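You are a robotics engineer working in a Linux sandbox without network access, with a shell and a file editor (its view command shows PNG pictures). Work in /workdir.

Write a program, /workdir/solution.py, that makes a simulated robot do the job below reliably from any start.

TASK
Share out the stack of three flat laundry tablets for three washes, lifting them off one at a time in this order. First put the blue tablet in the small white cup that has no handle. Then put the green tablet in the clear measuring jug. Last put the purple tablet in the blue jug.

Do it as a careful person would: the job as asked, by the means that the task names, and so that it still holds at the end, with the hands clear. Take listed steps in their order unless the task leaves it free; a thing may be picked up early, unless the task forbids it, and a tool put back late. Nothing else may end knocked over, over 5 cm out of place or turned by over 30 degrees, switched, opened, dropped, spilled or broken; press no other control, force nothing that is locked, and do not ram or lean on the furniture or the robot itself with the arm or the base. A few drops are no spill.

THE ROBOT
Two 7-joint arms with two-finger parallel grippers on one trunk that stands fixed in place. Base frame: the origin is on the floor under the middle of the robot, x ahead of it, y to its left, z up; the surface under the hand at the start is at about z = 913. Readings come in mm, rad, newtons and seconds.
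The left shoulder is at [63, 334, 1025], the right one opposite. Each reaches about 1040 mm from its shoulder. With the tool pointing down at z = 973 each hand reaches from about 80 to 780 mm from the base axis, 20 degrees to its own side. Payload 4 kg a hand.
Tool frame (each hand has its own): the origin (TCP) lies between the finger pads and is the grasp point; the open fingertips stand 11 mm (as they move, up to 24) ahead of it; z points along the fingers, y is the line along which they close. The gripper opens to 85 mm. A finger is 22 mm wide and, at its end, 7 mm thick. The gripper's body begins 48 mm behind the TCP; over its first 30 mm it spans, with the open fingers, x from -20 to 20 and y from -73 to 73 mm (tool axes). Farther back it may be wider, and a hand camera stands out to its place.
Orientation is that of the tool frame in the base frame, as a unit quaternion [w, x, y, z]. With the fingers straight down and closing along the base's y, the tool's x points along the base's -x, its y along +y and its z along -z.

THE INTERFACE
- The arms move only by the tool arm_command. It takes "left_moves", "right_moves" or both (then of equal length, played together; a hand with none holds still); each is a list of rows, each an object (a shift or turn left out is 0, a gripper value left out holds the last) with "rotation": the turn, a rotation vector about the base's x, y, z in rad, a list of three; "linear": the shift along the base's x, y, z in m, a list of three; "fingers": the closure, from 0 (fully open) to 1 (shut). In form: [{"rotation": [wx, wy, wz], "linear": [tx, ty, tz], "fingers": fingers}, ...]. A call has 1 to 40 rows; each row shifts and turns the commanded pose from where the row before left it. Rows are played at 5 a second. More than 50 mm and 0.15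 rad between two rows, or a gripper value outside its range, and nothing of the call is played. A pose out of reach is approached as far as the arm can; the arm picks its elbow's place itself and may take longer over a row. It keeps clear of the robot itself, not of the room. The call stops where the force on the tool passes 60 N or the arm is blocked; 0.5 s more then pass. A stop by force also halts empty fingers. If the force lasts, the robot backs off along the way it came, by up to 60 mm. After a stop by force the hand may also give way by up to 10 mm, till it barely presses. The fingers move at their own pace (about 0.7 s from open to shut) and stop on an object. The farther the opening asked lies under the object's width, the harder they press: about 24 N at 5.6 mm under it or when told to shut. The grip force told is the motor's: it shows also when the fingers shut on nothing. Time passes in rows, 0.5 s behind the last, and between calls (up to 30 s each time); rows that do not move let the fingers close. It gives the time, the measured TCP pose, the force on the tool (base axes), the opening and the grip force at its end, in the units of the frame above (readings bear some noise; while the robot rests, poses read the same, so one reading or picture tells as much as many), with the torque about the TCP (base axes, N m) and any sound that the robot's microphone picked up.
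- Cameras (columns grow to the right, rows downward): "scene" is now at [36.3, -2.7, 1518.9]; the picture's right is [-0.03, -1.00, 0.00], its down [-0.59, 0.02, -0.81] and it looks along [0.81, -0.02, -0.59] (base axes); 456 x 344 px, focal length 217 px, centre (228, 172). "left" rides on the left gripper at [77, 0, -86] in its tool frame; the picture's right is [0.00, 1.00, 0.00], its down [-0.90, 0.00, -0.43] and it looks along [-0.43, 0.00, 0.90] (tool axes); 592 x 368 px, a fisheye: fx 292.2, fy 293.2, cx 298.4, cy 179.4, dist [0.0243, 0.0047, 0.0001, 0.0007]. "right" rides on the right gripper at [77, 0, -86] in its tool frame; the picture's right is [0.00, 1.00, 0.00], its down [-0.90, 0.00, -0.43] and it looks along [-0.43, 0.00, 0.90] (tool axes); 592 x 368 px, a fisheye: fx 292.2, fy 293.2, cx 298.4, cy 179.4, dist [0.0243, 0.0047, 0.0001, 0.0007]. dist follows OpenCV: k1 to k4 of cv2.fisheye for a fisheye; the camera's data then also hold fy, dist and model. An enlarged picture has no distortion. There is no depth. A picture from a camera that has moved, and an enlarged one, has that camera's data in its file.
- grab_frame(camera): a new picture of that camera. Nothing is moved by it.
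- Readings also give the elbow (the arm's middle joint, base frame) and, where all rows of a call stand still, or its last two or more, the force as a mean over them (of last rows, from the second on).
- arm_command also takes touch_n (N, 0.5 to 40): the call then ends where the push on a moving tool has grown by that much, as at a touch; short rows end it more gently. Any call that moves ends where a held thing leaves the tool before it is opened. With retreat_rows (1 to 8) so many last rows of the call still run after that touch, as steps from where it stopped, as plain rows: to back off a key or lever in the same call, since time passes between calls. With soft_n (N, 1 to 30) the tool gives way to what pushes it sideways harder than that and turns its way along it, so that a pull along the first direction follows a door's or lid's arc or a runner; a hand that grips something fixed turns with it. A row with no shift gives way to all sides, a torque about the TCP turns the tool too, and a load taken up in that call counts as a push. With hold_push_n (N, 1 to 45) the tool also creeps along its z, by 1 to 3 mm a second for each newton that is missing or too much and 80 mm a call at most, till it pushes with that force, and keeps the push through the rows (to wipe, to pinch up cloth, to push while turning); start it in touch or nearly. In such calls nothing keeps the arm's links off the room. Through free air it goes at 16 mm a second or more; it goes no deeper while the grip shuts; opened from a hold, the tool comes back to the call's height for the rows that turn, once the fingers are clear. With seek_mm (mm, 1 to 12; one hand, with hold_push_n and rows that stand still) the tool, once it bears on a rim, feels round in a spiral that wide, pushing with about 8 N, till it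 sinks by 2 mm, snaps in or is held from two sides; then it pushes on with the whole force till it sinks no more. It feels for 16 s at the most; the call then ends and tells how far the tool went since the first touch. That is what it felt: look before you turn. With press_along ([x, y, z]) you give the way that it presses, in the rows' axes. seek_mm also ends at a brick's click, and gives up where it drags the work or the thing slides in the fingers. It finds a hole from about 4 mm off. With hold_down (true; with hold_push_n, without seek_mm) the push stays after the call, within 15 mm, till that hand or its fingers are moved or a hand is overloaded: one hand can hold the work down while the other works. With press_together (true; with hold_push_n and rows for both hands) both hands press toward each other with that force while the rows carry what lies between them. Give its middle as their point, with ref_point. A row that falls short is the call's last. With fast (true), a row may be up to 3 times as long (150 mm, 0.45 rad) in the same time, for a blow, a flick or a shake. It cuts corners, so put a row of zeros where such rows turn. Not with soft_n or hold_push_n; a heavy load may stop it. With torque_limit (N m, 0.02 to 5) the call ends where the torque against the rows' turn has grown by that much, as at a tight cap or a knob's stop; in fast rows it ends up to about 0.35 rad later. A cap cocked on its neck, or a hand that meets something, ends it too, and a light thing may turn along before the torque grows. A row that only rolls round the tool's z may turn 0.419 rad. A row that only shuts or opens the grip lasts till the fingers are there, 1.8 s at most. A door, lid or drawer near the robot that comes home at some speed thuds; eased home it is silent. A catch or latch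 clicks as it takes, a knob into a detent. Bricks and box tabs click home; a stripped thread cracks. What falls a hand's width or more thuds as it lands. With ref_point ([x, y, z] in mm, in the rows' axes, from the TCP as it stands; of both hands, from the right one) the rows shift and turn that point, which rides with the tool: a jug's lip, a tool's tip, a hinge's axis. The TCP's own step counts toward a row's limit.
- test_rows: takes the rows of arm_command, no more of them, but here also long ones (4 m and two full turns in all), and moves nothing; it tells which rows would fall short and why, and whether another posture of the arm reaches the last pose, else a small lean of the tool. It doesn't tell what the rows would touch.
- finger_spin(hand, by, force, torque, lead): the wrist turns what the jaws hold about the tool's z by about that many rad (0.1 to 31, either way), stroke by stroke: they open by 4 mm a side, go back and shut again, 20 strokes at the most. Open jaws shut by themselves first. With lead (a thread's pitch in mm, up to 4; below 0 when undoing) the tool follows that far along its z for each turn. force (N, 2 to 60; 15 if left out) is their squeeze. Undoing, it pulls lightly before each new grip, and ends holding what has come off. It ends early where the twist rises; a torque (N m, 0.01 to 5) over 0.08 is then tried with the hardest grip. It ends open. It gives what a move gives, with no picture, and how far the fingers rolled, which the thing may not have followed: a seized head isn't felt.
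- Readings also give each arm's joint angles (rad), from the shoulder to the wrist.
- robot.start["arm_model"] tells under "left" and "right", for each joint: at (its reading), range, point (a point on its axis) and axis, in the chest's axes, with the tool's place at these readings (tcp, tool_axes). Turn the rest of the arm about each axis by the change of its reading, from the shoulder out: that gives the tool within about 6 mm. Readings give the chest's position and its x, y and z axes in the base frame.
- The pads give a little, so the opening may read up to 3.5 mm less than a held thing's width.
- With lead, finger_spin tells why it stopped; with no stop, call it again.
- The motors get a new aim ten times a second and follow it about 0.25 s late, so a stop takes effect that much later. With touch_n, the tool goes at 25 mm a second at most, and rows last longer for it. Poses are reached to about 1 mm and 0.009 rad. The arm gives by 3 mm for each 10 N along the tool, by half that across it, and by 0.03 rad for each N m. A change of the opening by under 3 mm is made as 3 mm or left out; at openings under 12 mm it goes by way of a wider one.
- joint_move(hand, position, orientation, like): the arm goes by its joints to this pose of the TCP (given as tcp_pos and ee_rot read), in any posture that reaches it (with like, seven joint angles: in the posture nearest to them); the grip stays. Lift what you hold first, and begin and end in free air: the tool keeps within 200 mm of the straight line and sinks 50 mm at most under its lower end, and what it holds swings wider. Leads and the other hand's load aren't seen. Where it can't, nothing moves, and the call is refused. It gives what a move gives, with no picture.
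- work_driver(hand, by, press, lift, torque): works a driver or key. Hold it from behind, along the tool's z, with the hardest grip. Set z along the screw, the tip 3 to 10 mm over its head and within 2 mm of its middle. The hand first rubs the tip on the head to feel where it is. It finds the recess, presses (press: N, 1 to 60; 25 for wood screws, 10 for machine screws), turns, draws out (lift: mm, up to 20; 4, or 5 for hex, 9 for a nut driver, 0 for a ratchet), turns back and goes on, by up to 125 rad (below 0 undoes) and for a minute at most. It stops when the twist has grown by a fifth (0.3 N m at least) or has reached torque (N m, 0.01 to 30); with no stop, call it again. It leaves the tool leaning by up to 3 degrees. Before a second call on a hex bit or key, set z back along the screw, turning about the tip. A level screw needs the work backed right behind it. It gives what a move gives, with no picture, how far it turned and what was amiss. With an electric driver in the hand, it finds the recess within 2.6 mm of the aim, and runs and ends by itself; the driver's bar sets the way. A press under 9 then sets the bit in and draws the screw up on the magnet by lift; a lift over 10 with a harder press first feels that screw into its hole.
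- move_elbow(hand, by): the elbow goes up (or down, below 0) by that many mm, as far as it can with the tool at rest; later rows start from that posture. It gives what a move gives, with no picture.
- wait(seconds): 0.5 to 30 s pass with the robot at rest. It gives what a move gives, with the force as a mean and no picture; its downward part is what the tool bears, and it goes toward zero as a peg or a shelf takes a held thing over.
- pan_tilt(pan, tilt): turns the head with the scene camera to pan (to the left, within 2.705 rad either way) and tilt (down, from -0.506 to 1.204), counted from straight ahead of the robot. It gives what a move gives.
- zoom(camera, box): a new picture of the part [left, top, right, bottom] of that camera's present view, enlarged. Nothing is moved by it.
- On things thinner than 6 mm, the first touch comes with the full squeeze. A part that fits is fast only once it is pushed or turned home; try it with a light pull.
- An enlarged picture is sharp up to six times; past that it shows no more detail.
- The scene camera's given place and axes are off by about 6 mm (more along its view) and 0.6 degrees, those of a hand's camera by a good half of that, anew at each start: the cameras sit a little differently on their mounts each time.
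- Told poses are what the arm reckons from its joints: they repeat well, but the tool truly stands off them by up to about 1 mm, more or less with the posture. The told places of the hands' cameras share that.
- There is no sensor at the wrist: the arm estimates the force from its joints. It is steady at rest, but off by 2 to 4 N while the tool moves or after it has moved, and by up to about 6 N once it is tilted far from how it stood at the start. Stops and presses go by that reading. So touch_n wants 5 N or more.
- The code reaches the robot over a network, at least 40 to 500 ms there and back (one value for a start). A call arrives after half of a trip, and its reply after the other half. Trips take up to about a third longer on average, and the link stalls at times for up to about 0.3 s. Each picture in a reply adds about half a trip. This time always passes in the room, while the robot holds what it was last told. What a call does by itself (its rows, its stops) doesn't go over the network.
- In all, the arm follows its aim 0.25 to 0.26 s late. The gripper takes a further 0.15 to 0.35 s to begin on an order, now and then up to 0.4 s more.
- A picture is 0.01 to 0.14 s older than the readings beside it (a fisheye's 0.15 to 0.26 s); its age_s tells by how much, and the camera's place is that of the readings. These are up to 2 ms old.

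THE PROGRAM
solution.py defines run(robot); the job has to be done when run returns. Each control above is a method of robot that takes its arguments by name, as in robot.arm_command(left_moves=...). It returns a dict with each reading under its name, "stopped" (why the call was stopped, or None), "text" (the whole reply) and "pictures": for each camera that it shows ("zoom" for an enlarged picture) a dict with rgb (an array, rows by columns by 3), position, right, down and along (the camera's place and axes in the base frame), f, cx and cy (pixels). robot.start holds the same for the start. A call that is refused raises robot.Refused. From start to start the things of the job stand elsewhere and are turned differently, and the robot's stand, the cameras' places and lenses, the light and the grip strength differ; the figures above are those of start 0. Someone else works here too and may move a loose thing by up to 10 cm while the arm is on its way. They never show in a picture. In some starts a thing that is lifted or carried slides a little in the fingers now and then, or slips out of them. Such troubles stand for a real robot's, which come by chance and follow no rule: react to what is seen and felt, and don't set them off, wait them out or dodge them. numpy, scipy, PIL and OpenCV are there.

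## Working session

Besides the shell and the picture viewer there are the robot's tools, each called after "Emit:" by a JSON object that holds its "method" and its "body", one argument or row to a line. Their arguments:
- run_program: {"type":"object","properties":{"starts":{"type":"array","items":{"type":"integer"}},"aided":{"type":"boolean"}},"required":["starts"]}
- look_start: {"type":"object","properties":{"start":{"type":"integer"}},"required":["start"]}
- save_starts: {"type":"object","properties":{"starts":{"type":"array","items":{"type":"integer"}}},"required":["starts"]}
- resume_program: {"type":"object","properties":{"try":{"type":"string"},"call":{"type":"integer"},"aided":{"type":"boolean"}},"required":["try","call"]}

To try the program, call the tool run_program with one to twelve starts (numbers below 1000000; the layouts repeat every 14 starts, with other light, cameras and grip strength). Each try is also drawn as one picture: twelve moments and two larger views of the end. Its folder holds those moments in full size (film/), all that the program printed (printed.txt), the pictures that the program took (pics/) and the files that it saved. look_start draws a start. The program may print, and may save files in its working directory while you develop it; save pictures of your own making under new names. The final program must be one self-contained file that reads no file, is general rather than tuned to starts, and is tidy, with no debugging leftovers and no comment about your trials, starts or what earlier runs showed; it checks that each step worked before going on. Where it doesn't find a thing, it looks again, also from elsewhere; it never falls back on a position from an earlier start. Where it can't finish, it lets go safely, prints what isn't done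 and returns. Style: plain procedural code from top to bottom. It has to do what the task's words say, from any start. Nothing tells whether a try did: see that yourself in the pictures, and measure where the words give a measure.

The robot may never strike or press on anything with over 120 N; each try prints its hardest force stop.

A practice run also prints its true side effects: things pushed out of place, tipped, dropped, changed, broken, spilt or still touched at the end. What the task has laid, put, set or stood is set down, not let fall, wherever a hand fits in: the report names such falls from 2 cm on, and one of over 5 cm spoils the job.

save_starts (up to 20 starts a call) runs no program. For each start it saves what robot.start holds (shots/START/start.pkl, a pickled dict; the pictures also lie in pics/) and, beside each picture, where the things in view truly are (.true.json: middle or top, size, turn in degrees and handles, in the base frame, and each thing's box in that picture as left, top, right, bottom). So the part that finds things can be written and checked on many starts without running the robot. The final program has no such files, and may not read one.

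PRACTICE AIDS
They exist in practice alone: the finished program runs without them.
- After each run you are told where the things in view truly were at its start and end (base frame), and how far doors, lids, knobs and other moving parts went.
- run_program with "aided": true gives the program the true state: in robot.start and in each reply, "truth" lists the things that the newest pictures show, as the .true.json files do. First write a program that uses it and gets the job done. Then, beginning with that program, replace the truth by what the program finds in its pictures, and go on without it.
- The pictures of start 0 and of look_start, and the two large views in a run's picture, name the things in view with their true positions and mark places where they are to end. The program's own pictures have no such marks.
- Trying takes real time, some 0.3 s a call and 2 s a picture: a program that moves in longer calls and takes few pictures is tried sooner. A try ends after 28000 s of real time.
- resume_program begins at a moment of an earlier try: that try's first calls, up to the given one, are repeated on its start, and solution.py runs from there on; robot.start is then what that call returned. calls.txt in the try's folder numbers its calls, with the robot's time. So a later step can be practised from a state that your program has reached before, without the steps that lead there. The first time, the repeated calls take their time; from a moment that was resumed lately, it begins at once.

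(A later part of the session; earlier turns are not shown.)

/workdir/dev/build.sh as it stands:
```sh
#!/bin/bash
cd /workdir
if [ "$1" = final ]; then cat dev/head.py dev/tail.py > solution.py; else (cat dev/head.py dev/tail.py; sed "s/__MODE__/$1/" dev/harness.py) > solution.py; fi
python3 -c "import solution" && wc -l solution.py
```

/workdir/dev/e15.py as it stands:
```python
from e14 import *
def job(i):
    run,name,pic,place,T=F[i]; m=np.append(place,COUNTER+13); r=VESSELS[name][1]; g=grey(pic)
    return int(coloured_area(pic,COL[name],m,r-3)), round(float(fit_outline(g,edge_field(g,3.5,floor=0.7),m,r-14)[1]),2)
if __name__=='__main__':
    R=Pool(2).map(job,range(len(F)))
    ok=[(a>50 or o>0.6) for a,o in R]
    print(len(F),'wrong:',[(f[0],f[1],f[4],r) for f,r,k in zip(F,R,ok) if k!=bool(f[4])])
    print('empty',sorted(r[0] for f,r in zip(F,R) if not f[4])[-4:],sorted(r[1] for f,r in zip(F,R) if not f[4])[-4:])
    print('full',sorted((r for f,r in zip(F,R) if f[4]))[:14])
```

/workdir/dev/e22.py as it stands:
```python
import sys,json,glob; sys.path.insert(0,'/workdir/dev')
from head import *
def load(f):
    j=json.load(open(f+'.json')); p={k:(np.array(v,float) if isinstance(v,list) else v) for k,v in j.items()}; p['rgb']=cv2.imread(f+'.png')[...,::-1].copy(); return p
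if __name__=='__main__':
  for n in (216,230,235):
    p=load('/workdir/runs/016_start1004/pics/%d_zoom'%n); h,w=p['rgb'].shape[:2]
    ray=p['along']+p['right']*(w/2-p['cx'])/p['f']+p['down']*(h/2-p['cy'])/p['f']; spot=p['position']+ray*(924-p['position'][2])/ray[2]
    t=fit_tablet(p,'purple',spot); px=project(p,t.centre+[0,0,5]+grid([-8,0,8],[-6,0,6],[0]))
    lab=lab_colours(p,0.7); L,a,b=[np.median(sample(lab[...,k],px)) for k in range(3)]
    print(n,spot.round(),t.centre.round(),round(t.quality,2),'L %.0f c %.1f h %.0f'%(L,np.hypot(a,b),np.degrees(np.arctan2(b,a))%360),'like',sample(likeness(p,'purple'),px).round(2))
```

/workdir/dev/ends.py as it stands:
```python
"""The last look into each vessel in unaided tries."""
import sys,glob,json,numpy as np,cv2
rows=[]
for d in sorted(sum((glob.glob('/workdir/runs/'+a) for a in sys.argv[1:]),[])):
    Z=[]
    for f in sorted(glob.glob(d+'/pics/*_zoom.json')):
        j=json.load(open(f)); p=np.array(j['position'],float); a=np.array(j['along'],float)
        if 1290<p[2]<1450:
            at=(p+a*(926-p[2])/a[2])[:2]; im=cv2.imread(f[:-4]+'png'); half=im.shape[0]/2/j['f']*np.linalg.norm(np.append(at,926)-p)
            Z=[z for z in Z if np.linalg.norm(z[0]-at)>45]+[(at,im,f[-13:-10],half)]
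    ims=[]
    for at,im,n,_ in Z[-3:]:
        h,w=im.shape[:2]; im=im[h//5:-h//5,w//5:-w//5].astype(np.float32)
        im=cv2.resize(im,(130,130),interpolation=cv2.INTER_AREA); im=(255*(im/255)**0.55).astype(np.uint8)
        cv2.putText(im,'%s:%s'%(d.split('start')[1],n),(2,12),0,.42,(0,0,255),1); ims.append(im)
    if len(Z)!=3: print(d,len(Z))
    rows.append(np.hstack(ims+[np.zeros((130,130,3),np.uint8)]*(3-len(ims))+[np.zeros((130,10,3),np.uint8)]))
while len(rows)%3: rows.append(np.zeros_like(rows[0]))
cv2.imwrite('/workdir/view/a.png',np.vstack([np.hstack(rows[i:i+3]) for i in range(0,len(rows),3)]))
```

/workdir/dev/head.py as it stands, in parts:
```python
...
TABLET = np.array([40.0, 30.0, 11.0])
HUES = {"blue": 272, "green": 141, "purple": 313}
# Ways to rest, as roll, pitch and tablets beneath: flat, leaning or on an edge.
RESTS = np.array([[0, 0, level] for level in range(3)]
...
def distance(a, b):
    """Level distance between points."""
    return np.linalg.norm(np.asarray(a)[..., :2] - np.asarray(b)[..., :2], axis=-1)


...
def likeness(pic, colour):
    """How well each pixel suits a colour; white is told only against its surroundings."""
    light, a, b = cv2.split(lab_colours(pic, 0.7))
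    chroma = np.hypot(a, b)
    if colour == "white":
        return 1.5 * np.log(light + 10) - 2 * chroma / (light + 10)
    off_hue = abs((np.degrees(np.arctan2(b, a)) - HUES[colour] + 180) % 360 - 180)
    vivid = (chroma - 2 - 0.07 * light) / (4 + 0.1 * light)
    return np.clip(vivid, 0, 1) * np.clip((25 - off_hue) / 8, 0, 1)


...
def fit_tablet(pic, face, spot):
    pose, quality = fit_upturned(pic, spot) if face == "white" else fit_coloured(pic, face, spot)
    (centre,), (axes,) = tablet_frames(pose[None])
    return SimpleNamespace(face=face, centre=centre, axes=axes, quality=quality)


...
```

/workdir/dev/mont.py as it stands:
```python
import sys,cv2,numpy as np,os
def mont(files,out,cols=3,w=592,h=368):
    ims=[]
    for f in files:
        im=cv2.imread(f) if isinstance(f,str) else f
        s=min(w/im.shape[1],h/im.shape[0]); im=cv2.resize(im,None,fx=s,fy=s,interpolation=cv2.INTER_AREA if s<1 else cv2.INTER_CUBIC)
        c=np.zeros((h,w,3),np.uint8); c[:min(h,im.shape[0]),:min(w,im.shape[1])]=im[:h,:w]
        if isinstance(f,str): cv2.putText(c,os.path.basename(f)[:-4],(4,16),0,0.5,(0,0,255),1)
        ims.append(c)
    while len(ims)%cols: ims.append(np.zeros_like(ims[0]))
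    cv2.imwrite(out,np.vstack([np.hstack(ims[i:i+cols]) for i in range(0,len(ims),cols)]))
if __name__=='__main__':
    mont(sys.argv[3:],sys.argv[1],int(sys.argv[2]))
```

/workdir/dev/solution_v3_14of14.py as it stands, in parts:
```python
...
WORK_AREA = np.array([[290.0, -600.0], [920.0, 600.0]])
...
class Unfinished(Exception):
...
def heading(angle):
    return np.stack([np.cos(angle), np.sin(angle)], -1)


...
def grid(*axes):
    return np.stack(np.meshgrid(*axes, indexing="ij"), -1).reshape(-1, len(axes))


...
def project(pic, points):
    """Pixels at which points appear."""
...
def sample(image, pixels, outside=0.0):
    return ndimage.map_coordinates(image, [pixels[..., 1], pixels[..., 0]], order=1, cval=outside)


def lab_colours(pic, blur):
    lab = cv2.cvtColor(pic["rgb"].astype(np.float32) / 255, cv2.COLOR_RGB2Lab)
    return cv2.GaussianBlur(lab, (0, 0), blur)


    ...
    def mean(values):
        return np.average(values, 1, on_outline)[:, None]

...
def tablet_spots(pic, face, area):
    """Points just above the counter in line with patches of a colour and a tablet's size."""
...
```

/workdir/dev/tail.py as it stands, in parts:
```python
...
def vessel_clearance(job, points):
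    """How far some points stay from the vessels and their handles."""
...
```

Emit:
{"method": "run_program", "body": {
  "starts": [2007,2008,2009,2010,2011,2012,2013]
}}

```text
start 2007: the program ran to its end; ended at 207 s after 192 calls; force stops 0; side effects: none; picture: runs/020_start2007/film.png
truly, at the start (base frame, mm): laundry tablet middle [480.0, 70.0, 940.0], turned 180.0 degrees; dosing cup middle [642.0, 202.0, 972.0], turned 93.0 degrees; laundry tablet middle [480.0, 70.0, 929.0], turned 180.0 degrees; measuring jug middle [739.0, -90.0, 968.0], turned 45.0 degrees; laundry tablet middle [480.0, 70.0, 918.0], turned 180.0 degrees; catch jug middle [366.0, -248.0, 973.0], turned 81.0 degrees
truly, at the end (base frame, mm): laundry tablet middle [641.0, 200.0, 922.0], turned 178.0 degrees; dosing cup middle [642.0, 202.0, 972.0], turned 93.0 degrees; laundry tablet middle [737.0, -104.0, 922.0], turned -169.0 degrees; measuring jug middle [740.0, -90.0, 968.0], turned 45.0 degrees; laundry tablet middle [381.0, -268.0, 922.0], turned -85.0 degrees; catch jug middle [367.0, -249.0, 973.0], turned 81.0 degrees
truly, parts that move: cold tap handle turns from 0 (shut) to 180 (open) degrees: 0 at the start, 0 to 0 on the way, 0 at the end; detergent drawer slides from 0 (shut) to 150 (open) mm: 0 at the start, 0 to 0 on the way, 0 at the end; washer spin speed button slides from 0 (shut) to 3 (open) mm: -0 at the start, -0 to -0 on the way, -0 at the end; washer extra rinse button slides from 0 (shut) to 3 (open) mm: -0 at the start, -0 to -0 on the way, -0 at the end; stain remover trigger turns from 0 (shut) to 24 (open) degrees: -0 at the start, -0 to -0 on the way, -0 at the end; hot tap handle turns from 0 (shut) to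 180 (open) degrees: 0 at the start, 0 to 0 on the way, 0 at the end; washer programme dial turns from 0 (shut) to 300 (open) degrees: 0 at the start, 0 to 0 on the way, 0 at the end; washer start button slides from 0 (shut) to 3 (open) mm: -0 at the start, -0 to -0 on the way, -0 at the end
The tablet has slipped out of the fingers.
The blue tablet is in the white cup.
The green tablet is in the clear jug.
The tablet has slipped out of the fingers.
The purple tablet is in the blue jug.

start 2008: the program ran to its end; ended at 177 s after 154 calls; force stops 0; side effects: none; picture: runs/020_start2008/film.png
truly, at the start (base frame, mm): laundry tablet middle [480.0, 20.0, 940.0], turned 180.0 degrees; dosing cup middle [586.0, 203.0, 972.0], turned 161.0 degrees; laundry tablet middle [480.0, 20.0, 929.0], turned -180.0 degrees; measuring jug middle [555.0, -168.0, 968.0], turned 145.0 degrees; laundry tablet middle [480.0, 20.0, 918.0], turned -180.0 degrees; catch jug middle [688.0, -342.0, 973.0], turned 133.0 degrees; cold tap handle middle [724.0, 290.0, 1038.0], turned to 0.0 degrees (shut 0.0, open 180.0)
truly, at the end (base frame, mm): laundry tablet middle [591.0, 200.0, 922.0], turned 174.0 degrees; dosing cup middle [586.0, 202.0, 972.0], turned 160.0 degrees; laundry tablet middle [565.0, -191.0, 922.0], turned 127.0 degrees; measuring jug middle [555.0, -169.0, 968.0], turned 144.0 degrees; laundry tablet middle [711.0, -365.0, 922.0], turned 164.0 degrees; catch jug middle [688.0, -342.0, 973.0], turned 133.0 degrees
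truly, parts that move: cold tap handle turns from 0 (shut) to 180 (open) degrees: 0 at the start, 0 to 0 on the way, 0 at the end; detergent drawer slides from 0 (shut) to 150 (open) mm: 0 at the start, 0 to 0 on the way, 0 at the end; washer spin speed button slides from 0 (shut) to 3 (open) mm: -0 at the start, -0 to -0 on the way, -0 at the end; washer extra rinse button slides from 0 (shut) to 3 (open) mm: -0 at the start, -0 to -0 on the way, -0 at the end; hot tap handle turns from 0 (shut) to 180 (open) degrees: 0 at the start, 0 to 0 on the way, 0 at the end; stain remover trigger turns from 0 (shut) to 24 (open) degrees: -0 at the start, -0 to -0 on the way, -0 at the end
The blue tablet is in the white cup.
The green tablet is in the clear jug.
The purple tablet is in the blue jug.

start 2009: the program ran to its end; ended at 161 s after 143 calls; force stops 0; side effects: none; picture: runs/020_start2009/film.png
truly, at the start (base frame, mm): laundry tablet middle [480.0, 20.0, 940.0], turned 180.0 degrees; dosing cup middle [671.0, 103.0, 972.0], turned 26.0 degrees; laundry tablet middle [480.0, 20.0, 929.0], turned 180.0 degrees; measuring jug middle [735.0, -56.0, 968.0], turned -78.0 degrees; laundry tablet middle [480.0, 20.0, 918.0], turned 180.0 degrees; catch jug middle [660.0, -298.0, 973.0], turned -20.0 degrees
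truly, at the end (base frame, mm): laundry tablet middle [677.0, 100.0, 922.0], turned 160.0 degrees; dosing cup middle [671.0, 103.0, 972.0], turned 26.0 degrees; laundry tablet middle [735.0, -31.0, 937.0], turned -149.0 degrees; measuring jug middle [735.0, -56.0, 968.0], turned -78.0 degrees; laundry tablet middle [651.0, -286.0, 922.0], turned 172.0 degrees; catch jug middle [660.0, -298.0, 973.0], turned -20.0 degrees
truly, parts that move: cold tap handle turns from 0 (shut) to 180 (open) degrees: 0 at the start, 0 to 0 on the way, 0 at the end; detergent drawer slides from 0 (shut) to 150 (open) mm: 0 at the start, 0 to 0 on the way, 0 at the end; washer spin speed button slides from 0 (shut) to 3 (open) mm: -0 at the start, -0 to -0 on the way, -0 at the end; washer extra rinse button slides from 0 (shut) to 3 (open) mm: -0 at the start, -0 to -0 on the way, -0 at the end; stain remover trigger turns from 0 (shut) to 24 (open) degrees: -0 at the start, -0 to -0 on the way, -0 at the end; hot tap handle turns from 0 (shut) to 180 (open) degrees: 0 at the start, 0 to 0 on the way, 0 at the end; washer start button slides from 0 (shut) to 3 (open) mm: -0 at the start, -0 to -0 on the way, -0 at the end
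The blue tablet is in the white cup.
The green tablet is in the clear jug.
The purple tablet is in the blue jug.

start 2010: the program ran to its end; ended at 179 s after 128 calls; force stops 0; side effects: none; picture: runs/020_start2010/film.png
truly, at the start (base frame, mm): laundry tablet middle [480.0, 20.0, 940.0], turned 180.0 degrees; dosing cup middle [637.0, 140.0, 972.0], turned 135.0 degrees; laundry tablet middle [480.0, 20.0, 929.0], turned 180.0 degrees; measuring jug middle [762.0, -11.0, 968.0], turned 4.0 degrees; laundry tablet middle [480.0, 20.0, 918.0], turned 180.0 degrees; catch jug middle [590.0, -138.0, 973.0], turned 118.0 degrees; cold tap handle middle [724.0, 290.0, 1038.0], turned to 0.0 degrees (shut 0.0, open 180.0)
truly, at the end (base frame, mm): laundry tablet middle [637.0, 140.0, 922.0], turned 167.0 degrees; dosing cup middle [638.0, 139.0, 972.0], turned 135.0 degrees; laundry tablet middle [752.0, -20.0, 922.0], turned 134.0 degrees; measuring jug middle [762.0, -11.0, 968.0], turned 4.0 degrees; laundry tablet middle [606.0, -151.0, 922.0], turned 173.0 degrees; catch jug middle [590.0, -138.0, 973.0], turned 118.0 degrees
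truly, parts that move: cold tap handle turns from 0 (shut) to 180 (open) degrees: 0 at the start, 0 to 0 on the way, 0 at the end; detergent drawer slides from 0 (shut) to 150 (open) mm: 0 at the start, 0 to 0 on the way, 0 at the end; washer spin speed button slides from 0 (shut) to 3 (open) mm: -0 at the start, -0 to -0 on the way, -0 at the end; washer extra rinse button slides from 0 (shut) to 3 (open) mm: -0 at the start, -0 to -0 on the way, -0 at the end; stain remover trigger turns from 0 (shut) to 24 (open) degrees: -0 at the start, -0 to -0 on the way, -0 at the end; hot tap handle turns from 0 (shut) to 180 (open) degrees: 0 at the start, 0 to 0 on the way, 0 at the end
The blue tablet is in the white cup.
The green tablet is in the clear jug.
The purple tablet is in the blue jug.

start 2011: the program ran to its end; ended at 166 s after 126 calls; force stops 0; side effects: none; picture: runs/020_start2011/film.png
truly, at the start (base frame, mm): laundry tablet middle [480.0, 70.0, 940.0], turned 180.0 degrees; dosing cup middle [779.0, 255.0, 972.0], turned 93.0 degrees; laundry tablet middle [480.0, 70.0, 929.0], turned 180.0 degrees; measuring jug middle [743.0, -73.0, 968.0], turned 168.0 degrees; laundry tablet middle [480.0, 70.0, 918.0], turned 180.0 degrees; catch jug middle [498.0, -313.0, 973.0], turned -33.0 degrees
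truly, at the end (base frame, mm): laundry tablet middle [786.0, 254.0, 922.0], turned 179.0 degrees; dosing cup middle [780.0, 255.0, 972.0], turned 93.0 degrees; laundry tablet middle [772.0, -78.0, 922.0], turned 170.0 degrees; measuring jug middle [744.0, -73.0, 968.0], turned 169.0 degrees; laundry tablet middle [486.0, -303.0, 922.0], turned 170.0 degrees; catch jug middle [498.0, -313.0, 973.0], turned -33.0 degrees
truly, parts that move: cold tap handle turns from 0 (shut) to 180 (open) degrees: 0 at the start, 0 to 0 on the way, 0 at the end; detergent drawer slides from 0 (shut) to 150 (open) mm: 0 at the start, 0 to 0 on the way, 0 at the end; washer spin speed button slides from 0 (shut) to 3 (open) mm: -0 at the start, -0 to -0 on the way, -0 at the end; washer extra rinse button slides from 0 (shut) to 3 (open) mm: -0 at the start, -0 to -0 on the way, -0 at the end; stain remover trigger turns from 0 (shut) to 24 (open) degrees: -0 at the start, -0 to -0 on the way, -0 at the end; hot tap handle turns from 0 (shut) to 180 (open) degrees: 0 at the start, 0 to 0 on the way, 0 at the end; washer start button slides from 0 (shut) to 3 (open) mm: -0 at the start, -0 to -0 on the way, -0 at the end; washer programme dial turns from 0 (shut) to 300 (open) degrees: 0 at the start, 0 to 0 on the way, 0 at the end
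The blue tablet is in the white cup.
The green tablet is in the clear jug.
The purple tablet is in the blue jug.

start 2012: the program ran to its end; ended at 151 s after 148 calls; force stops 0; side effects: none; picture: runs/020_start2012/film.png
truly, at the start (base frame, mm): laundry tablet middle [480.0, -180.0, 940.0], turned 180.0 degrees; dosing cup middle [710.0, 168.0, 972.0], turned 55.0 degrees; laundry tablet middle [480.0, -180.0, 929.0], turned 180.0 degrees; measuring jug middle [670.0, -252.0, 968.0], turned 134.0 degrees; laundry tablet middle [480.0, -180.0, 918.0], turned 180.0 degrees; catch jug middle [429.0, -322.0, 973.0], turned 150.0 degrees; cold tap handle middle [724.0, 90.0, 1038.0], turned to 0.0 degrees (shut 0.0, open 180.0); sink plug middle [688.0, 48.0, 925.0], turned -150.0 degrees
truly, at the end (base frame, mm): laundry tablet middle [717.0, 168.0, 922.0], turned 174.0 degrees; dosing cup middle [710.0, 168.0, 972.0], turned 54.0 degrees; laundry tablet middle [683.0, -256.0, 922.0], turned -98.0 degrees; measuring jug middle [670.0, -252.0, 968.0], turned 134.0 degrees; laundry tablet middle [459.0, -333.0, 922.0], turned 170.0 degrees; catch jug middle [429.0, -322.0, 973.0], turned 150.0 degrees
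truly, parts that move: cold tap handle turns from 0 (shut) to 180 (open) degrees: 0 at the start, 0 to 0 on the way, 0 at the end; detergent drawer slides from 0 (shut) to 150 (open) mm: 0 at the start, 0 to 0 on the way, 0 at the end; washer spin speed button slides from 0 (shut) to 3 (open) mm: -0 at the start, -0 to -0 on the way, -0 at the end; washer extra rinse button slides from 0 (shut) to 3 (open) mm: -0 at the start, -0 to -0 on the way, -0 at the end; stain remover trigger turns from 0 (shut) to 24 (open) degrees: -0 at the start, -0 to -0 on the way, -0 at the end; hot tap handle turns from 0 (shut) to 180 (open) degrees: 0 at the start, 0 to 0 on the way, 0 at the end; washer start button slides from 0 (shut) to 3 (open) mm: -0 at the start, -0 to -0 on the way, -0 at the end
The blue tablet is in the white cup.
The green tablet is in the clear jug.
The purple tablet is in the blue jug.

start 2013: the program ran to its end; ended at 160 s after 128 calls; force stops 0; side effects: none; picture: runs/020_start2013/film.png
truly, at the start (base frame, mm): laundry tablet middle [480.0, 20.0, 940.0], turned 180.0 degrees; dosing cup middle [780.0, 166.0, 972.0], turned -1.0 degrees; laundry tablet middle [480.0, 20.0, 929.0], turned 180.0 degrees; measuring jug middle [651.0, 130.0, 968.0], turned -171.0 degrees; laundry tablet middle [480.0, 20.0, 918.0], turned 180.0 degrees; catch jug middle [766.0, -176.0, 973.0], turned 9.0 degrees; cold tap handle middle [724.0, 290.0, 1038.0], turned to 0.0 degrees (shut 0.0, open 180.0)
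truly, at the end (base frame, mm): dosing cup middle [780.0, 166.0, 972.0], turned 0.0 degrees; laundry tablet middle [681.0, 135.0, 922.0], turned 179.0 degrees; measuring jug middle [652.0, 130.0, 968.0], turned -171.0 degrees; laundry tablet middle [752.0, -171.0, 922.0], turned -86.0 degrees; catch jug middle [766.0, -176.0, 973.0], turned 9.0 degrees
truly, parts that move: cold tap handle turns from 0 (shut) to 180 (open) degrees: 0 at the start, 0 to 0 on the way, 0 at the end; detergent drawer slides from 0 (shut) to 150 (open) mm: 0 at the start, 0 to 0 on the way, 0 at the end; hot tap handle turns from 0 (shut) to 180 (open) degrees: 0 at the start, 0 to 0 on the way, 0 at the end; stain remover trigger turns from 0 (shut) to 24 (open) degrees: -0 at the start, -0 to -0 on the way, -0 at the end
The blue tablet is in the white cup.
The green tablet is in the clear jug.
The purple tablet is in the blue jug.
```

```bash
cd /workdir && python3 dev/ends.py '019*' '020*'; cmp solution.py runs/020_start2013/solution.py && echo same; grep -c slipped runs/019*/printed.txt runs/020*/printed.txt | grep -v ':0'; cut -c1-60 runs/020_start2007/calls.txt | awk '{printf "%s:%s ", $1, substr($4,1,1)}'
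```

```text
same
runs/020_start2007/printed.txt:2
1:p 2:a 3:a 4:g 5:z 6:z 7:z 8:z 9:z 10:z 11:z 12:z 13:z 14:z 15:z 16:z 17:a 18:g 19:z 20:a 21:g 22:a 23:g 24:a 25:g 26:a 27:a 28:a 29:a 30:a 31:g 32:z 33:a 34:g 35:z 36:z 37:z 38:z 39:z 40:z 41:z 42:z 43:z 44:z 45:z 46:z 47:z 48:z 49:a 50:g 51:z 52:z 53:a 54:g 55:a 56:g 57:a 58:g 59:a 60:a 61:a 62:a 63:g 64:a 65:g 66:a 67:g 68:a 69:a 70:a 71:a 72:a 73:g 74:z 75:a 76:g 77:z 78:z 79:z 80:z 81:z 82:z 83:z 84:z 85:z 86:z 87:z 88:z 89:a 90:g 91:z 92:a 93:g 94:a 95:g 96:a 97:g 98:a 99:a 100:a 101:a 102:g 103:a 104:g 105:a 106:g 107:a 108:a 109:a 110:a 111:a 112:g 113:z 114:a 115:g 116:z 117:z 118:z 119:z 120:z 121:z 122:z 123:z 124:z 125:z 126:z 127:z 128:a 129:g 130:z 131:a 132:g 133:a 134:g 135:a 136:g 137:a 138:a 139:a 140:a 141:a 142:a 143:g 144:z 145:a 146:g 147:z 148:z 149:z 150:z 151:z 152:z 153:z 154:z 155:z 156:z 157:z 158:a 159:g 160:z 161:a 162:g 163:a 164:g 165:a 166:g 167:a 168:a 169:a 170:a 171:g 172:a 173:g 174:a 175:g 176:a 177:a 178:a 179:a 180:a 181:g 182:z 183:a 184:g 185:z 186:z 187:z 188:z 189:z 190:z 191:z 192:z 
```

View /workdir/view/a.png

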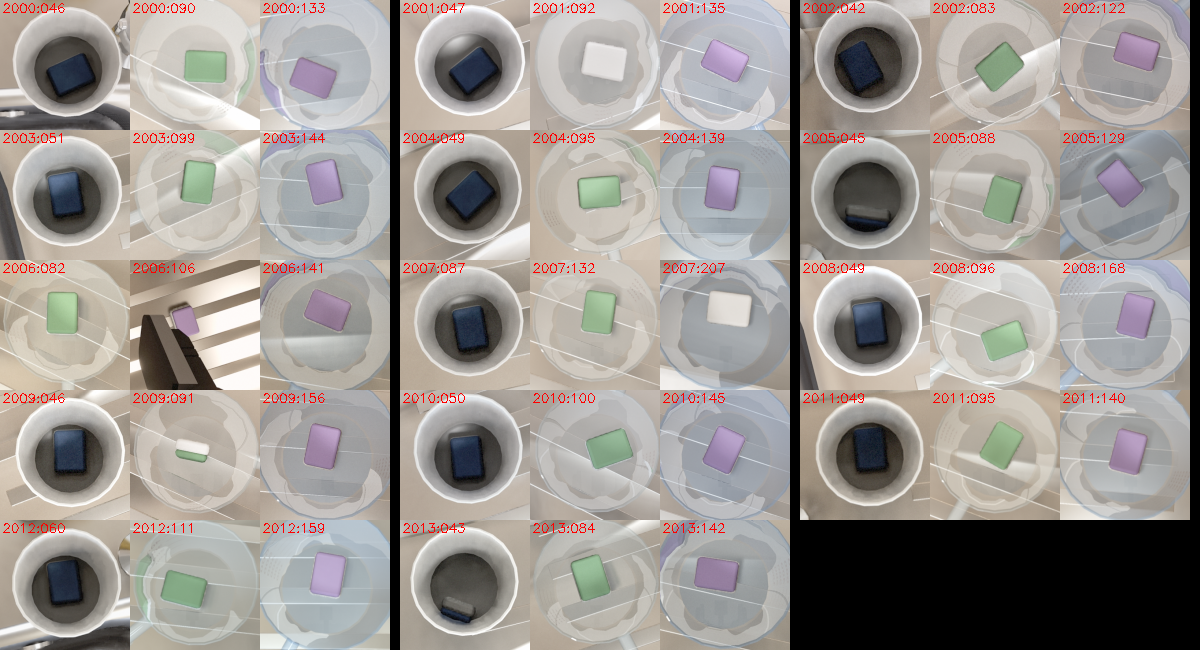

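View /workdir/runs/020_start2007/film.png

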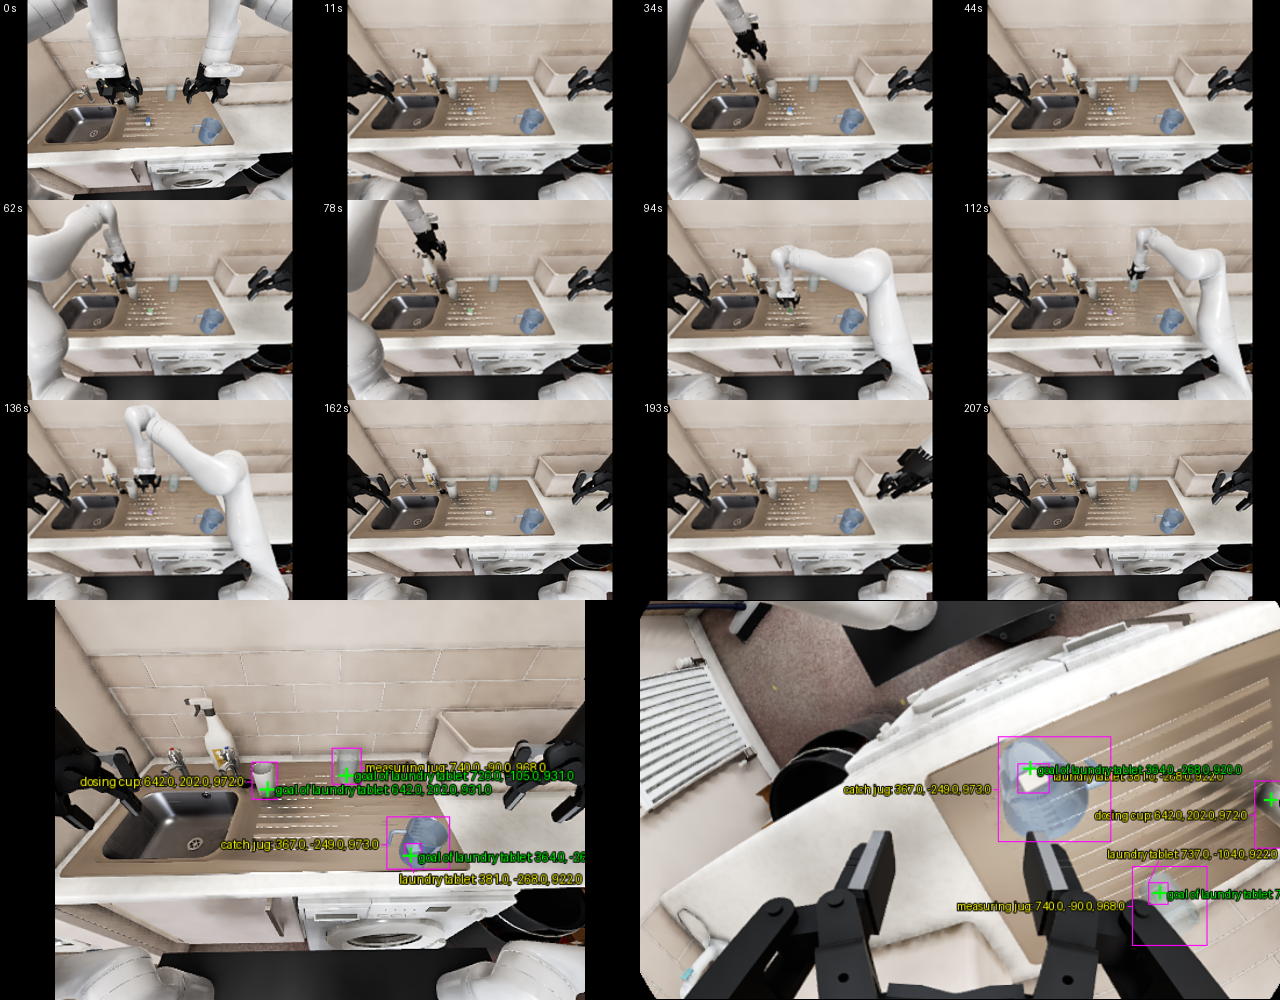

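```bash
cd /workdir/dev && cat > e24.py <<'E'
from e22 import *
from mont import mont
D='/workdir/runs/019_start2006/pics/'
F=[f[:-4] for f in sorted(glob.glob(D+'*.png')) if 83<=int(f.split('/')[-1][:3])<=108]; ims=[]
for f in F:
    p=load(f); im=p['rgb'][...,::-1].copy(); cv2.putText(im,f.split('/')[-1],(5,40),0,1.4,(0,0,255),3); ims.append(im)
    if p['position'][2]>1450 and 'zoom' in f and p['f']<700:
        print(f[-8:],tablet_spots(p,'purple',WORK_AREA))
        px=project(p,np.array([530.,20,924])+grid(np.arange(-30,31,3),np.arange(-30,31,3),[0])); lab=lab_colours(p,0.7)
        L,a,b=[sample(lab[...,k],px) for k in range(3)]; k=np.argsort(b)[:30]; print('  L %.0f c %.1f h %.0f'%(np.median(L[k]),np.median(np.hypot(a,b)[k]),np.median(np.degrees(np.arctan2(b,a))[k]%360)))
mont(ims[:18],'/workdir/view/a.png',6,260,200)
E
python3 e24.py
```

```text
085_zoom [[528.  24. 924.]]
  L 61 c 26.7 h 334
086_zoom [[528.  24. 924.]]
  L 60 c 26.5 h 334
```

View /workdir/view/a.png

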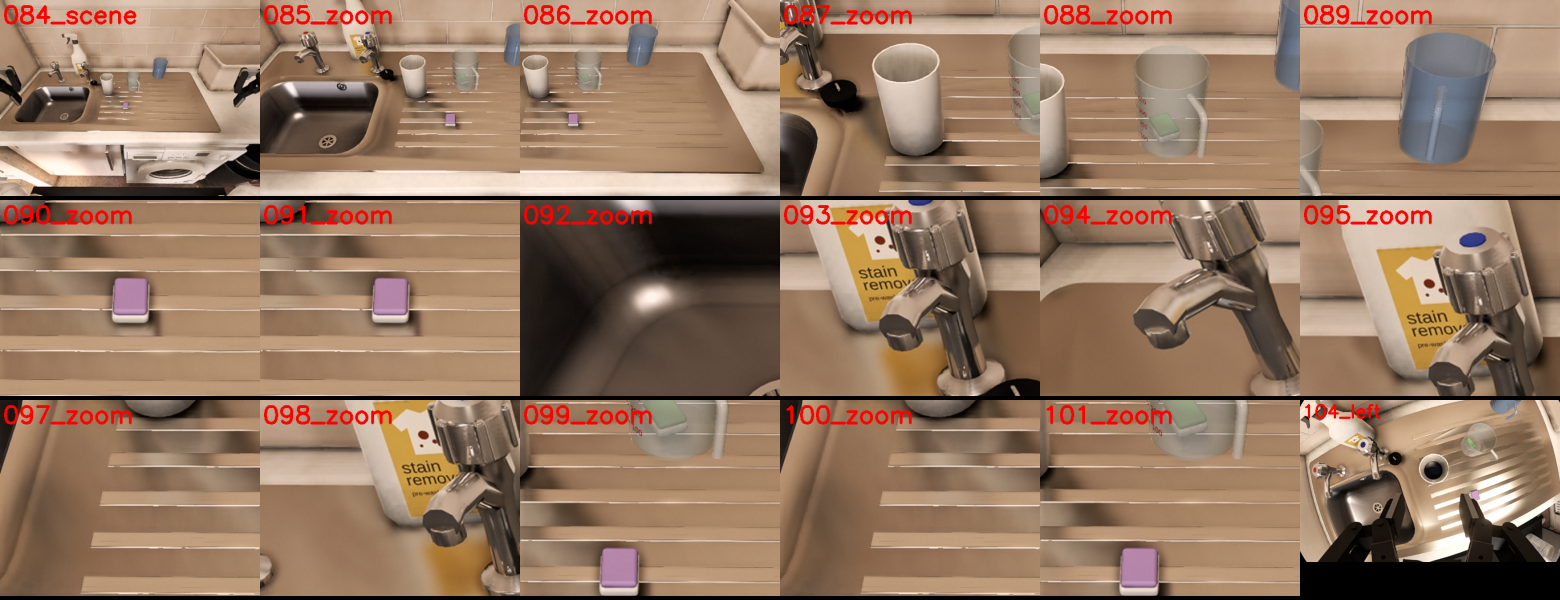

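```bash
cd /workdir/dev && cat > e25.py <<'E'
from e22 import *
from collections import defaultdict
from multiprocessing import Pool
RNG=dict(blue=(235,293),green=(105,185),purple=(293,360))
def job(d):
    out=defaultdict(list); cam=None
    for f in sorted(glob.glob(d+'/pics/*.png')):
        f=f[:-4]; k=f.split('_')[-1]
        if k!='zoom': cam=k; continue
        p=load(f); h,w=p['rgb'].shape[:2]
        ray=p['along']+p['right']*(w/2-p['cx'])/p['f']+p['down']*(h/2-p['cy'])/p['f']; spot=p['position']+ray*(926-p['position'][2])/ray[2]
        if not(440<spot[0]<570) or 1290<p['position'][2]<1450 or (cam=='scene' and p['f']<1200): continue
        if abs(spot[1]-20)>230: continue
        r=int(p['f']*6/np.linalg.norm(spot-p['position'])); lab=lab_colours(p,0.7)[h//2-r:h//2+r,w//2-r:w//2+r].reshape(-1,3)
        L,a,b=np.median(lab,0); c=np.hypot(a,b); hue=np.degrees(np.arctan2(b,a))%360
        if c<7 or lab.std(0).max()>4: continue
        for col,(lo,hi) in RNG.items():
            if lo<=hue<hi: out[col,'head' if cam=='scene' else cam].append((hue,c,L))
    return [(k[0],k[1],d.split('start')[1],*np.median(v,0).round().astype(int).tolist()) for k,v in out.items()]
if __name__=='__main__':
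    R=sum(Pool(2).map(job,sorted(glob.glob('/workdir/runs/01[0135679]*')+glob.glob('/workdir/runs/020*')+glob.glob('/workdir/runs/00[456]*'))),[])
    for col in RNG:
        for cams in (('head',),('left','right')):
            S=sorted((r[3:]+(r[2],) for r in R if r[0]==col and r[1] in cams)); H=np.array([s[0] for s in S])
            print(col,cams[0],len(S),'mean %.0f sd %.1f'%(H.mean(),H.std()),'low',S[:4],'high',S[-4:],'\n    least vivid',sorted((round((s[1]-2-.07*s[2])/(4+.1*s[2]),2),s) for s in S)[:3])
E
time python3 e25.py
```

```text
blue head 50 mean 270 sd 2.6 low [(264, 24, 66, '2007'), (265, 30, 80, '313'), (266, 24, 68, '2000'), (266, 25, 62, '350')] high [(274, 27, 59, '310'), (275, 20, 54, '323'), (275, 30, 61, '1011'), (276, 23, 50, '315')] 
    least vivid [(1.18, (271, 18, 60, '2006')), (1.51, (275, 20, 54, '323')), (1.57, (270, 23, 65, '1010'))]
blue left 68 mean 272 sd 4.2 low [(266, 25, 60, '2003'), (266, 25, 62, '1003'), (266, 31, 73, '311'), (267, 22, 61, '2000')] high [(280, 24, 42, '7'), (280, 28, 36, '8'), (280, 29, 41, '6'), (282, 29, 42, '1')] 
    least vivid [(1.38, (270, 21, 65, '2006')), (1.5, (267, 23, 68, '350')), (1.56, (267, 22, 61, '2000'))]
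green head 50 mean 140 sd 5.1 low [(127, 35, 68, '2006'), (129, 35, 61, '323'), (133, 35, 66, '2011'), (133, 37, 62, '354')] high [(147, 34, 75, '1007'), (149, 32, 71, '311'), (151, 31, 74, '1000'), (153, 32, 73, '1006')] 
    least vivid [(1.87, (146, 27, 68, '321')), (2.05, (145, 30, 72, '320')), (2.06, (144, 29, 68, '1011'))]
green left 48 mean 142 sd 3.8 low [(133, 29, 40, '354'), (134, 31, 57, '357'), (135, 35, 57, '354'), (135, 36, 59, '354')] high [(147, 34, 67, '311'), (148, 32, 77, '322'), (149, 28, 63, '1006'), (149, 31, 72, '311')] 
    least vivid [(1.94, (144, 28, 69, '351')), (2.03, (138, 29, 69, '320')), (2.03, (140, 32, 80, '1013'))]
purple head 43 mean 316 sd 6.4 low [(302, 36, 65, '1006'), (306, 34, 66, '1000'), (307, 32, 64, '311'), (308, 33, 67, '1007')] high [(326, 28, 54, '354'), (326, 28, 55, '354'), (331, 29, 55, '323'), (335, 26, 61, '2006')] 
    least vivid [(1.95, (335, 26, 61, '2006')), (2.02, (313, 28, 66, '2007')), (2.06, (316, 29, 68, '2000'))]
purple left 53 mean 314 sd 4.4 low [(305, 37, 49, '353'), (306, 30, 58, '1006'), (307, 29, 33, '1'), (307, 35, 71, '2004')] high [(321, 27, 50, '354'), (322, 25, 50, '354'), (322, 29, 63, '1008'), (323, 25, 49, '357')] 
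    least vivid [(2.0, (318, 27, 63, '2007')), (2.0, (320, 30, 74, '2006')), (2.1, (319, 28, 63, '320'))]
real	0m19.641s
user	0m30.270s
sys	0m1.854s
```

```bash
cd /workdir && cp solution.py dev/solution_v4_14of14.py && cp dev/head.py dev/head_v4.py && python3 - <<'E'
p='dev/head.py'; s=open(p).read()
def rep(a,b):
    global s
    assert s.count(a)==1,a; s=s.replace(a,b)
rep('''HUES = {"blue": 272, "green": 141, "purple": 313}
''','''# The hue of each colour in degrees, and how far a camera's colour cast may shift it.
HUES = {"blue": (272, 17), "green": (141, 22), "purple": (321, 25)}
''')
rep('''    off_hue = abs((np.degrees(np.arctan2(b, a)) - HUES[colour] + 180) % 360 - 180)
''','''    hue, leeway = HUES[colour]
    off_hue = abs((np.degrees(np.arctan2(b, a)) - hue + 180) % 360 - 180)
''')
rep("np.clip((25 - off_hue) / 8, 0, 1)","np.clip(1 + (leeway - off_hue) / 8, 0, 1)")
open(p,'w').write(s)
E
cd dev && cat > e26.py <<'E'
from e22 import *
import head_v4 as old
from multiprocessing import Pool
def job(d):
    out=[]; n=0
    for f in sorted(glob.glob(d+'/pics/*.png')):
        f=f[:-4]; p=load(f); z=p['position'][2]
        if not ((z>1450 and 'zoom' in f and p['f']<700) or (1150<z<1450 and 'zoom' not in f)) or f.split('/')[-1][:3]=='000': continue
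        n+=1
        if n%2: continue
        for col in ('green','purple'):
            a,b=old.tablet_spots(p,col,WORK_AREA),tablet_spots(p,col,WORK_AREA)
            for s in b:
                if not len(a) or distance(a,s).min()>10: out.append(('new',f[14:],col,s[:2].tolist(),round(float(fit_tablet(p,col,s).quality),2)))
            for s in a:
                if not len(b) or distance(b,s).min()>10: out.append(('lost',f[14:],col,s[:2].tolist(),round(float(old.fit_tablet(p,col,s).quality),2)))
    return n//2,out
if __name__=='__main__':
    R=Pool(2).map(job,sorted(glob.glob('/workdir/runs/01[679]*')+glob.glob('/workdir/runs/020*')+glob.glob('/workdir/runs/011_start323')))
    O=sum((r[1] for r in R),[]); print(sum(r[0] for r in R),'pictures',len(O),'changed spots')
    for o in sorted(O,key=lambda o:-o[-1])[:12]: print(o)
    p=load('/workdir/runs/019_start2006/pics/090_zoom'); s=np.array([528.,24,924]); print(old.fit_tablet(p,'purple',s).quality,fit_tablet(p,'purple',s).quality)
E
time python3 e26.py; sed -i 's/edge_field(g,3.5,floor=0.7)/edge_field(g,2.5,floor=3)/; s/g=grey(pic)/g=grey(pic); g["rgb"]=45*np.log(g["rgb"]+3)/; s/o>0.6/o>0.68/' e15.py; python3 e15.py | cut -c1-300; cd ..; dev/build.sh final; awk 'length>100' solution.py
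```

```text
301 pictures 32 changed spots
('new', '016_start1004/pics/173_right', 'purple', [434.0, -384.0], 0.84)
('new', '020_start2007/pics/169_zoom', 'purple', [490.0, -54.0], 0.26)
('new', '019_start2001/pics/107_right', 'purple', [706.0, -156.0], 0.14)
('new', '017_start1007/pics/030_left', 'purple', [658.0, -174.0], 0.11)
('lost', '016_start1004/pics/173_right', 'purple', [450.0, -316.0], 0.07)
('new', '017_start1007/pics/068_left', 'purple', [658.0, -156.0], 0.07)
('lost', '017_start1007/pics/068_left', 'purple', [658.0, -140.0], 0.07)
('lost', '017_start1007/pics/030_left', 'purple', [658.0, -148.0], 0.05)
('new', '017_start1007/pics/056_left', 'purple', [672.0, -186.0], 0.05)
('new', '019_start2006/pics/145_zoom', 'green', [722.0, -12.0], 0.05)
('new', '019_start2001/pics/033_left', 'purple', [682.0, -210.0], 0.03)
('lost', '019_start2001/pics/107_right', 'purple', [688.0, -144.0], 0.03)
0.2666236162185669 1.0
137 wrong: []
empty [0, 0, 0, 0] [0.46, 0.48, 0.48, 0.48]
full [(0, 0.85), (0, 0.87), (0, 0.87), (0, 0.89), (0, 0.9), (0, 0.92), (0, 0.93), (0, 0.93), (0, 0.93), (0, 0.94), (0, 0.98), (0, 0.98), (0, 0.98), (0, 0.98)]
849 solution.py
real	0m51.835s
user	1m28.665s
sys	0m8.713s
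```

```bash
cd /workdir/dev && cat > e27.py <<'E'
from e22 import *
sys.path.insert(0,'/workdir'); import solution as S
p=load('/workdir/runs/016_start1004/pics/173_right'); s=np.array([434.,-384,924]); h=heading(np.radians(150))
job=SimpleNamespace(vessels={'blue jug':SimpleNamespace(place=np.array([447.,-332]),handle=h)})
print(p['position'],S.vessel_clearance(job,np.linspace(s,p['position'],200)))
im=cv2.resize(p['rgb'][...,::-1],None,fx=2,fy=2); cv2.circle(im,tuple(int(v) for v in 2*project(p,s)),22,(0,0,255),1); cv2.imwrite('/workdir/view/a.png',im)
E
python3 e27.py
```

```text
[ 512.   -89.5 1194.7] -45.07440773745754
```

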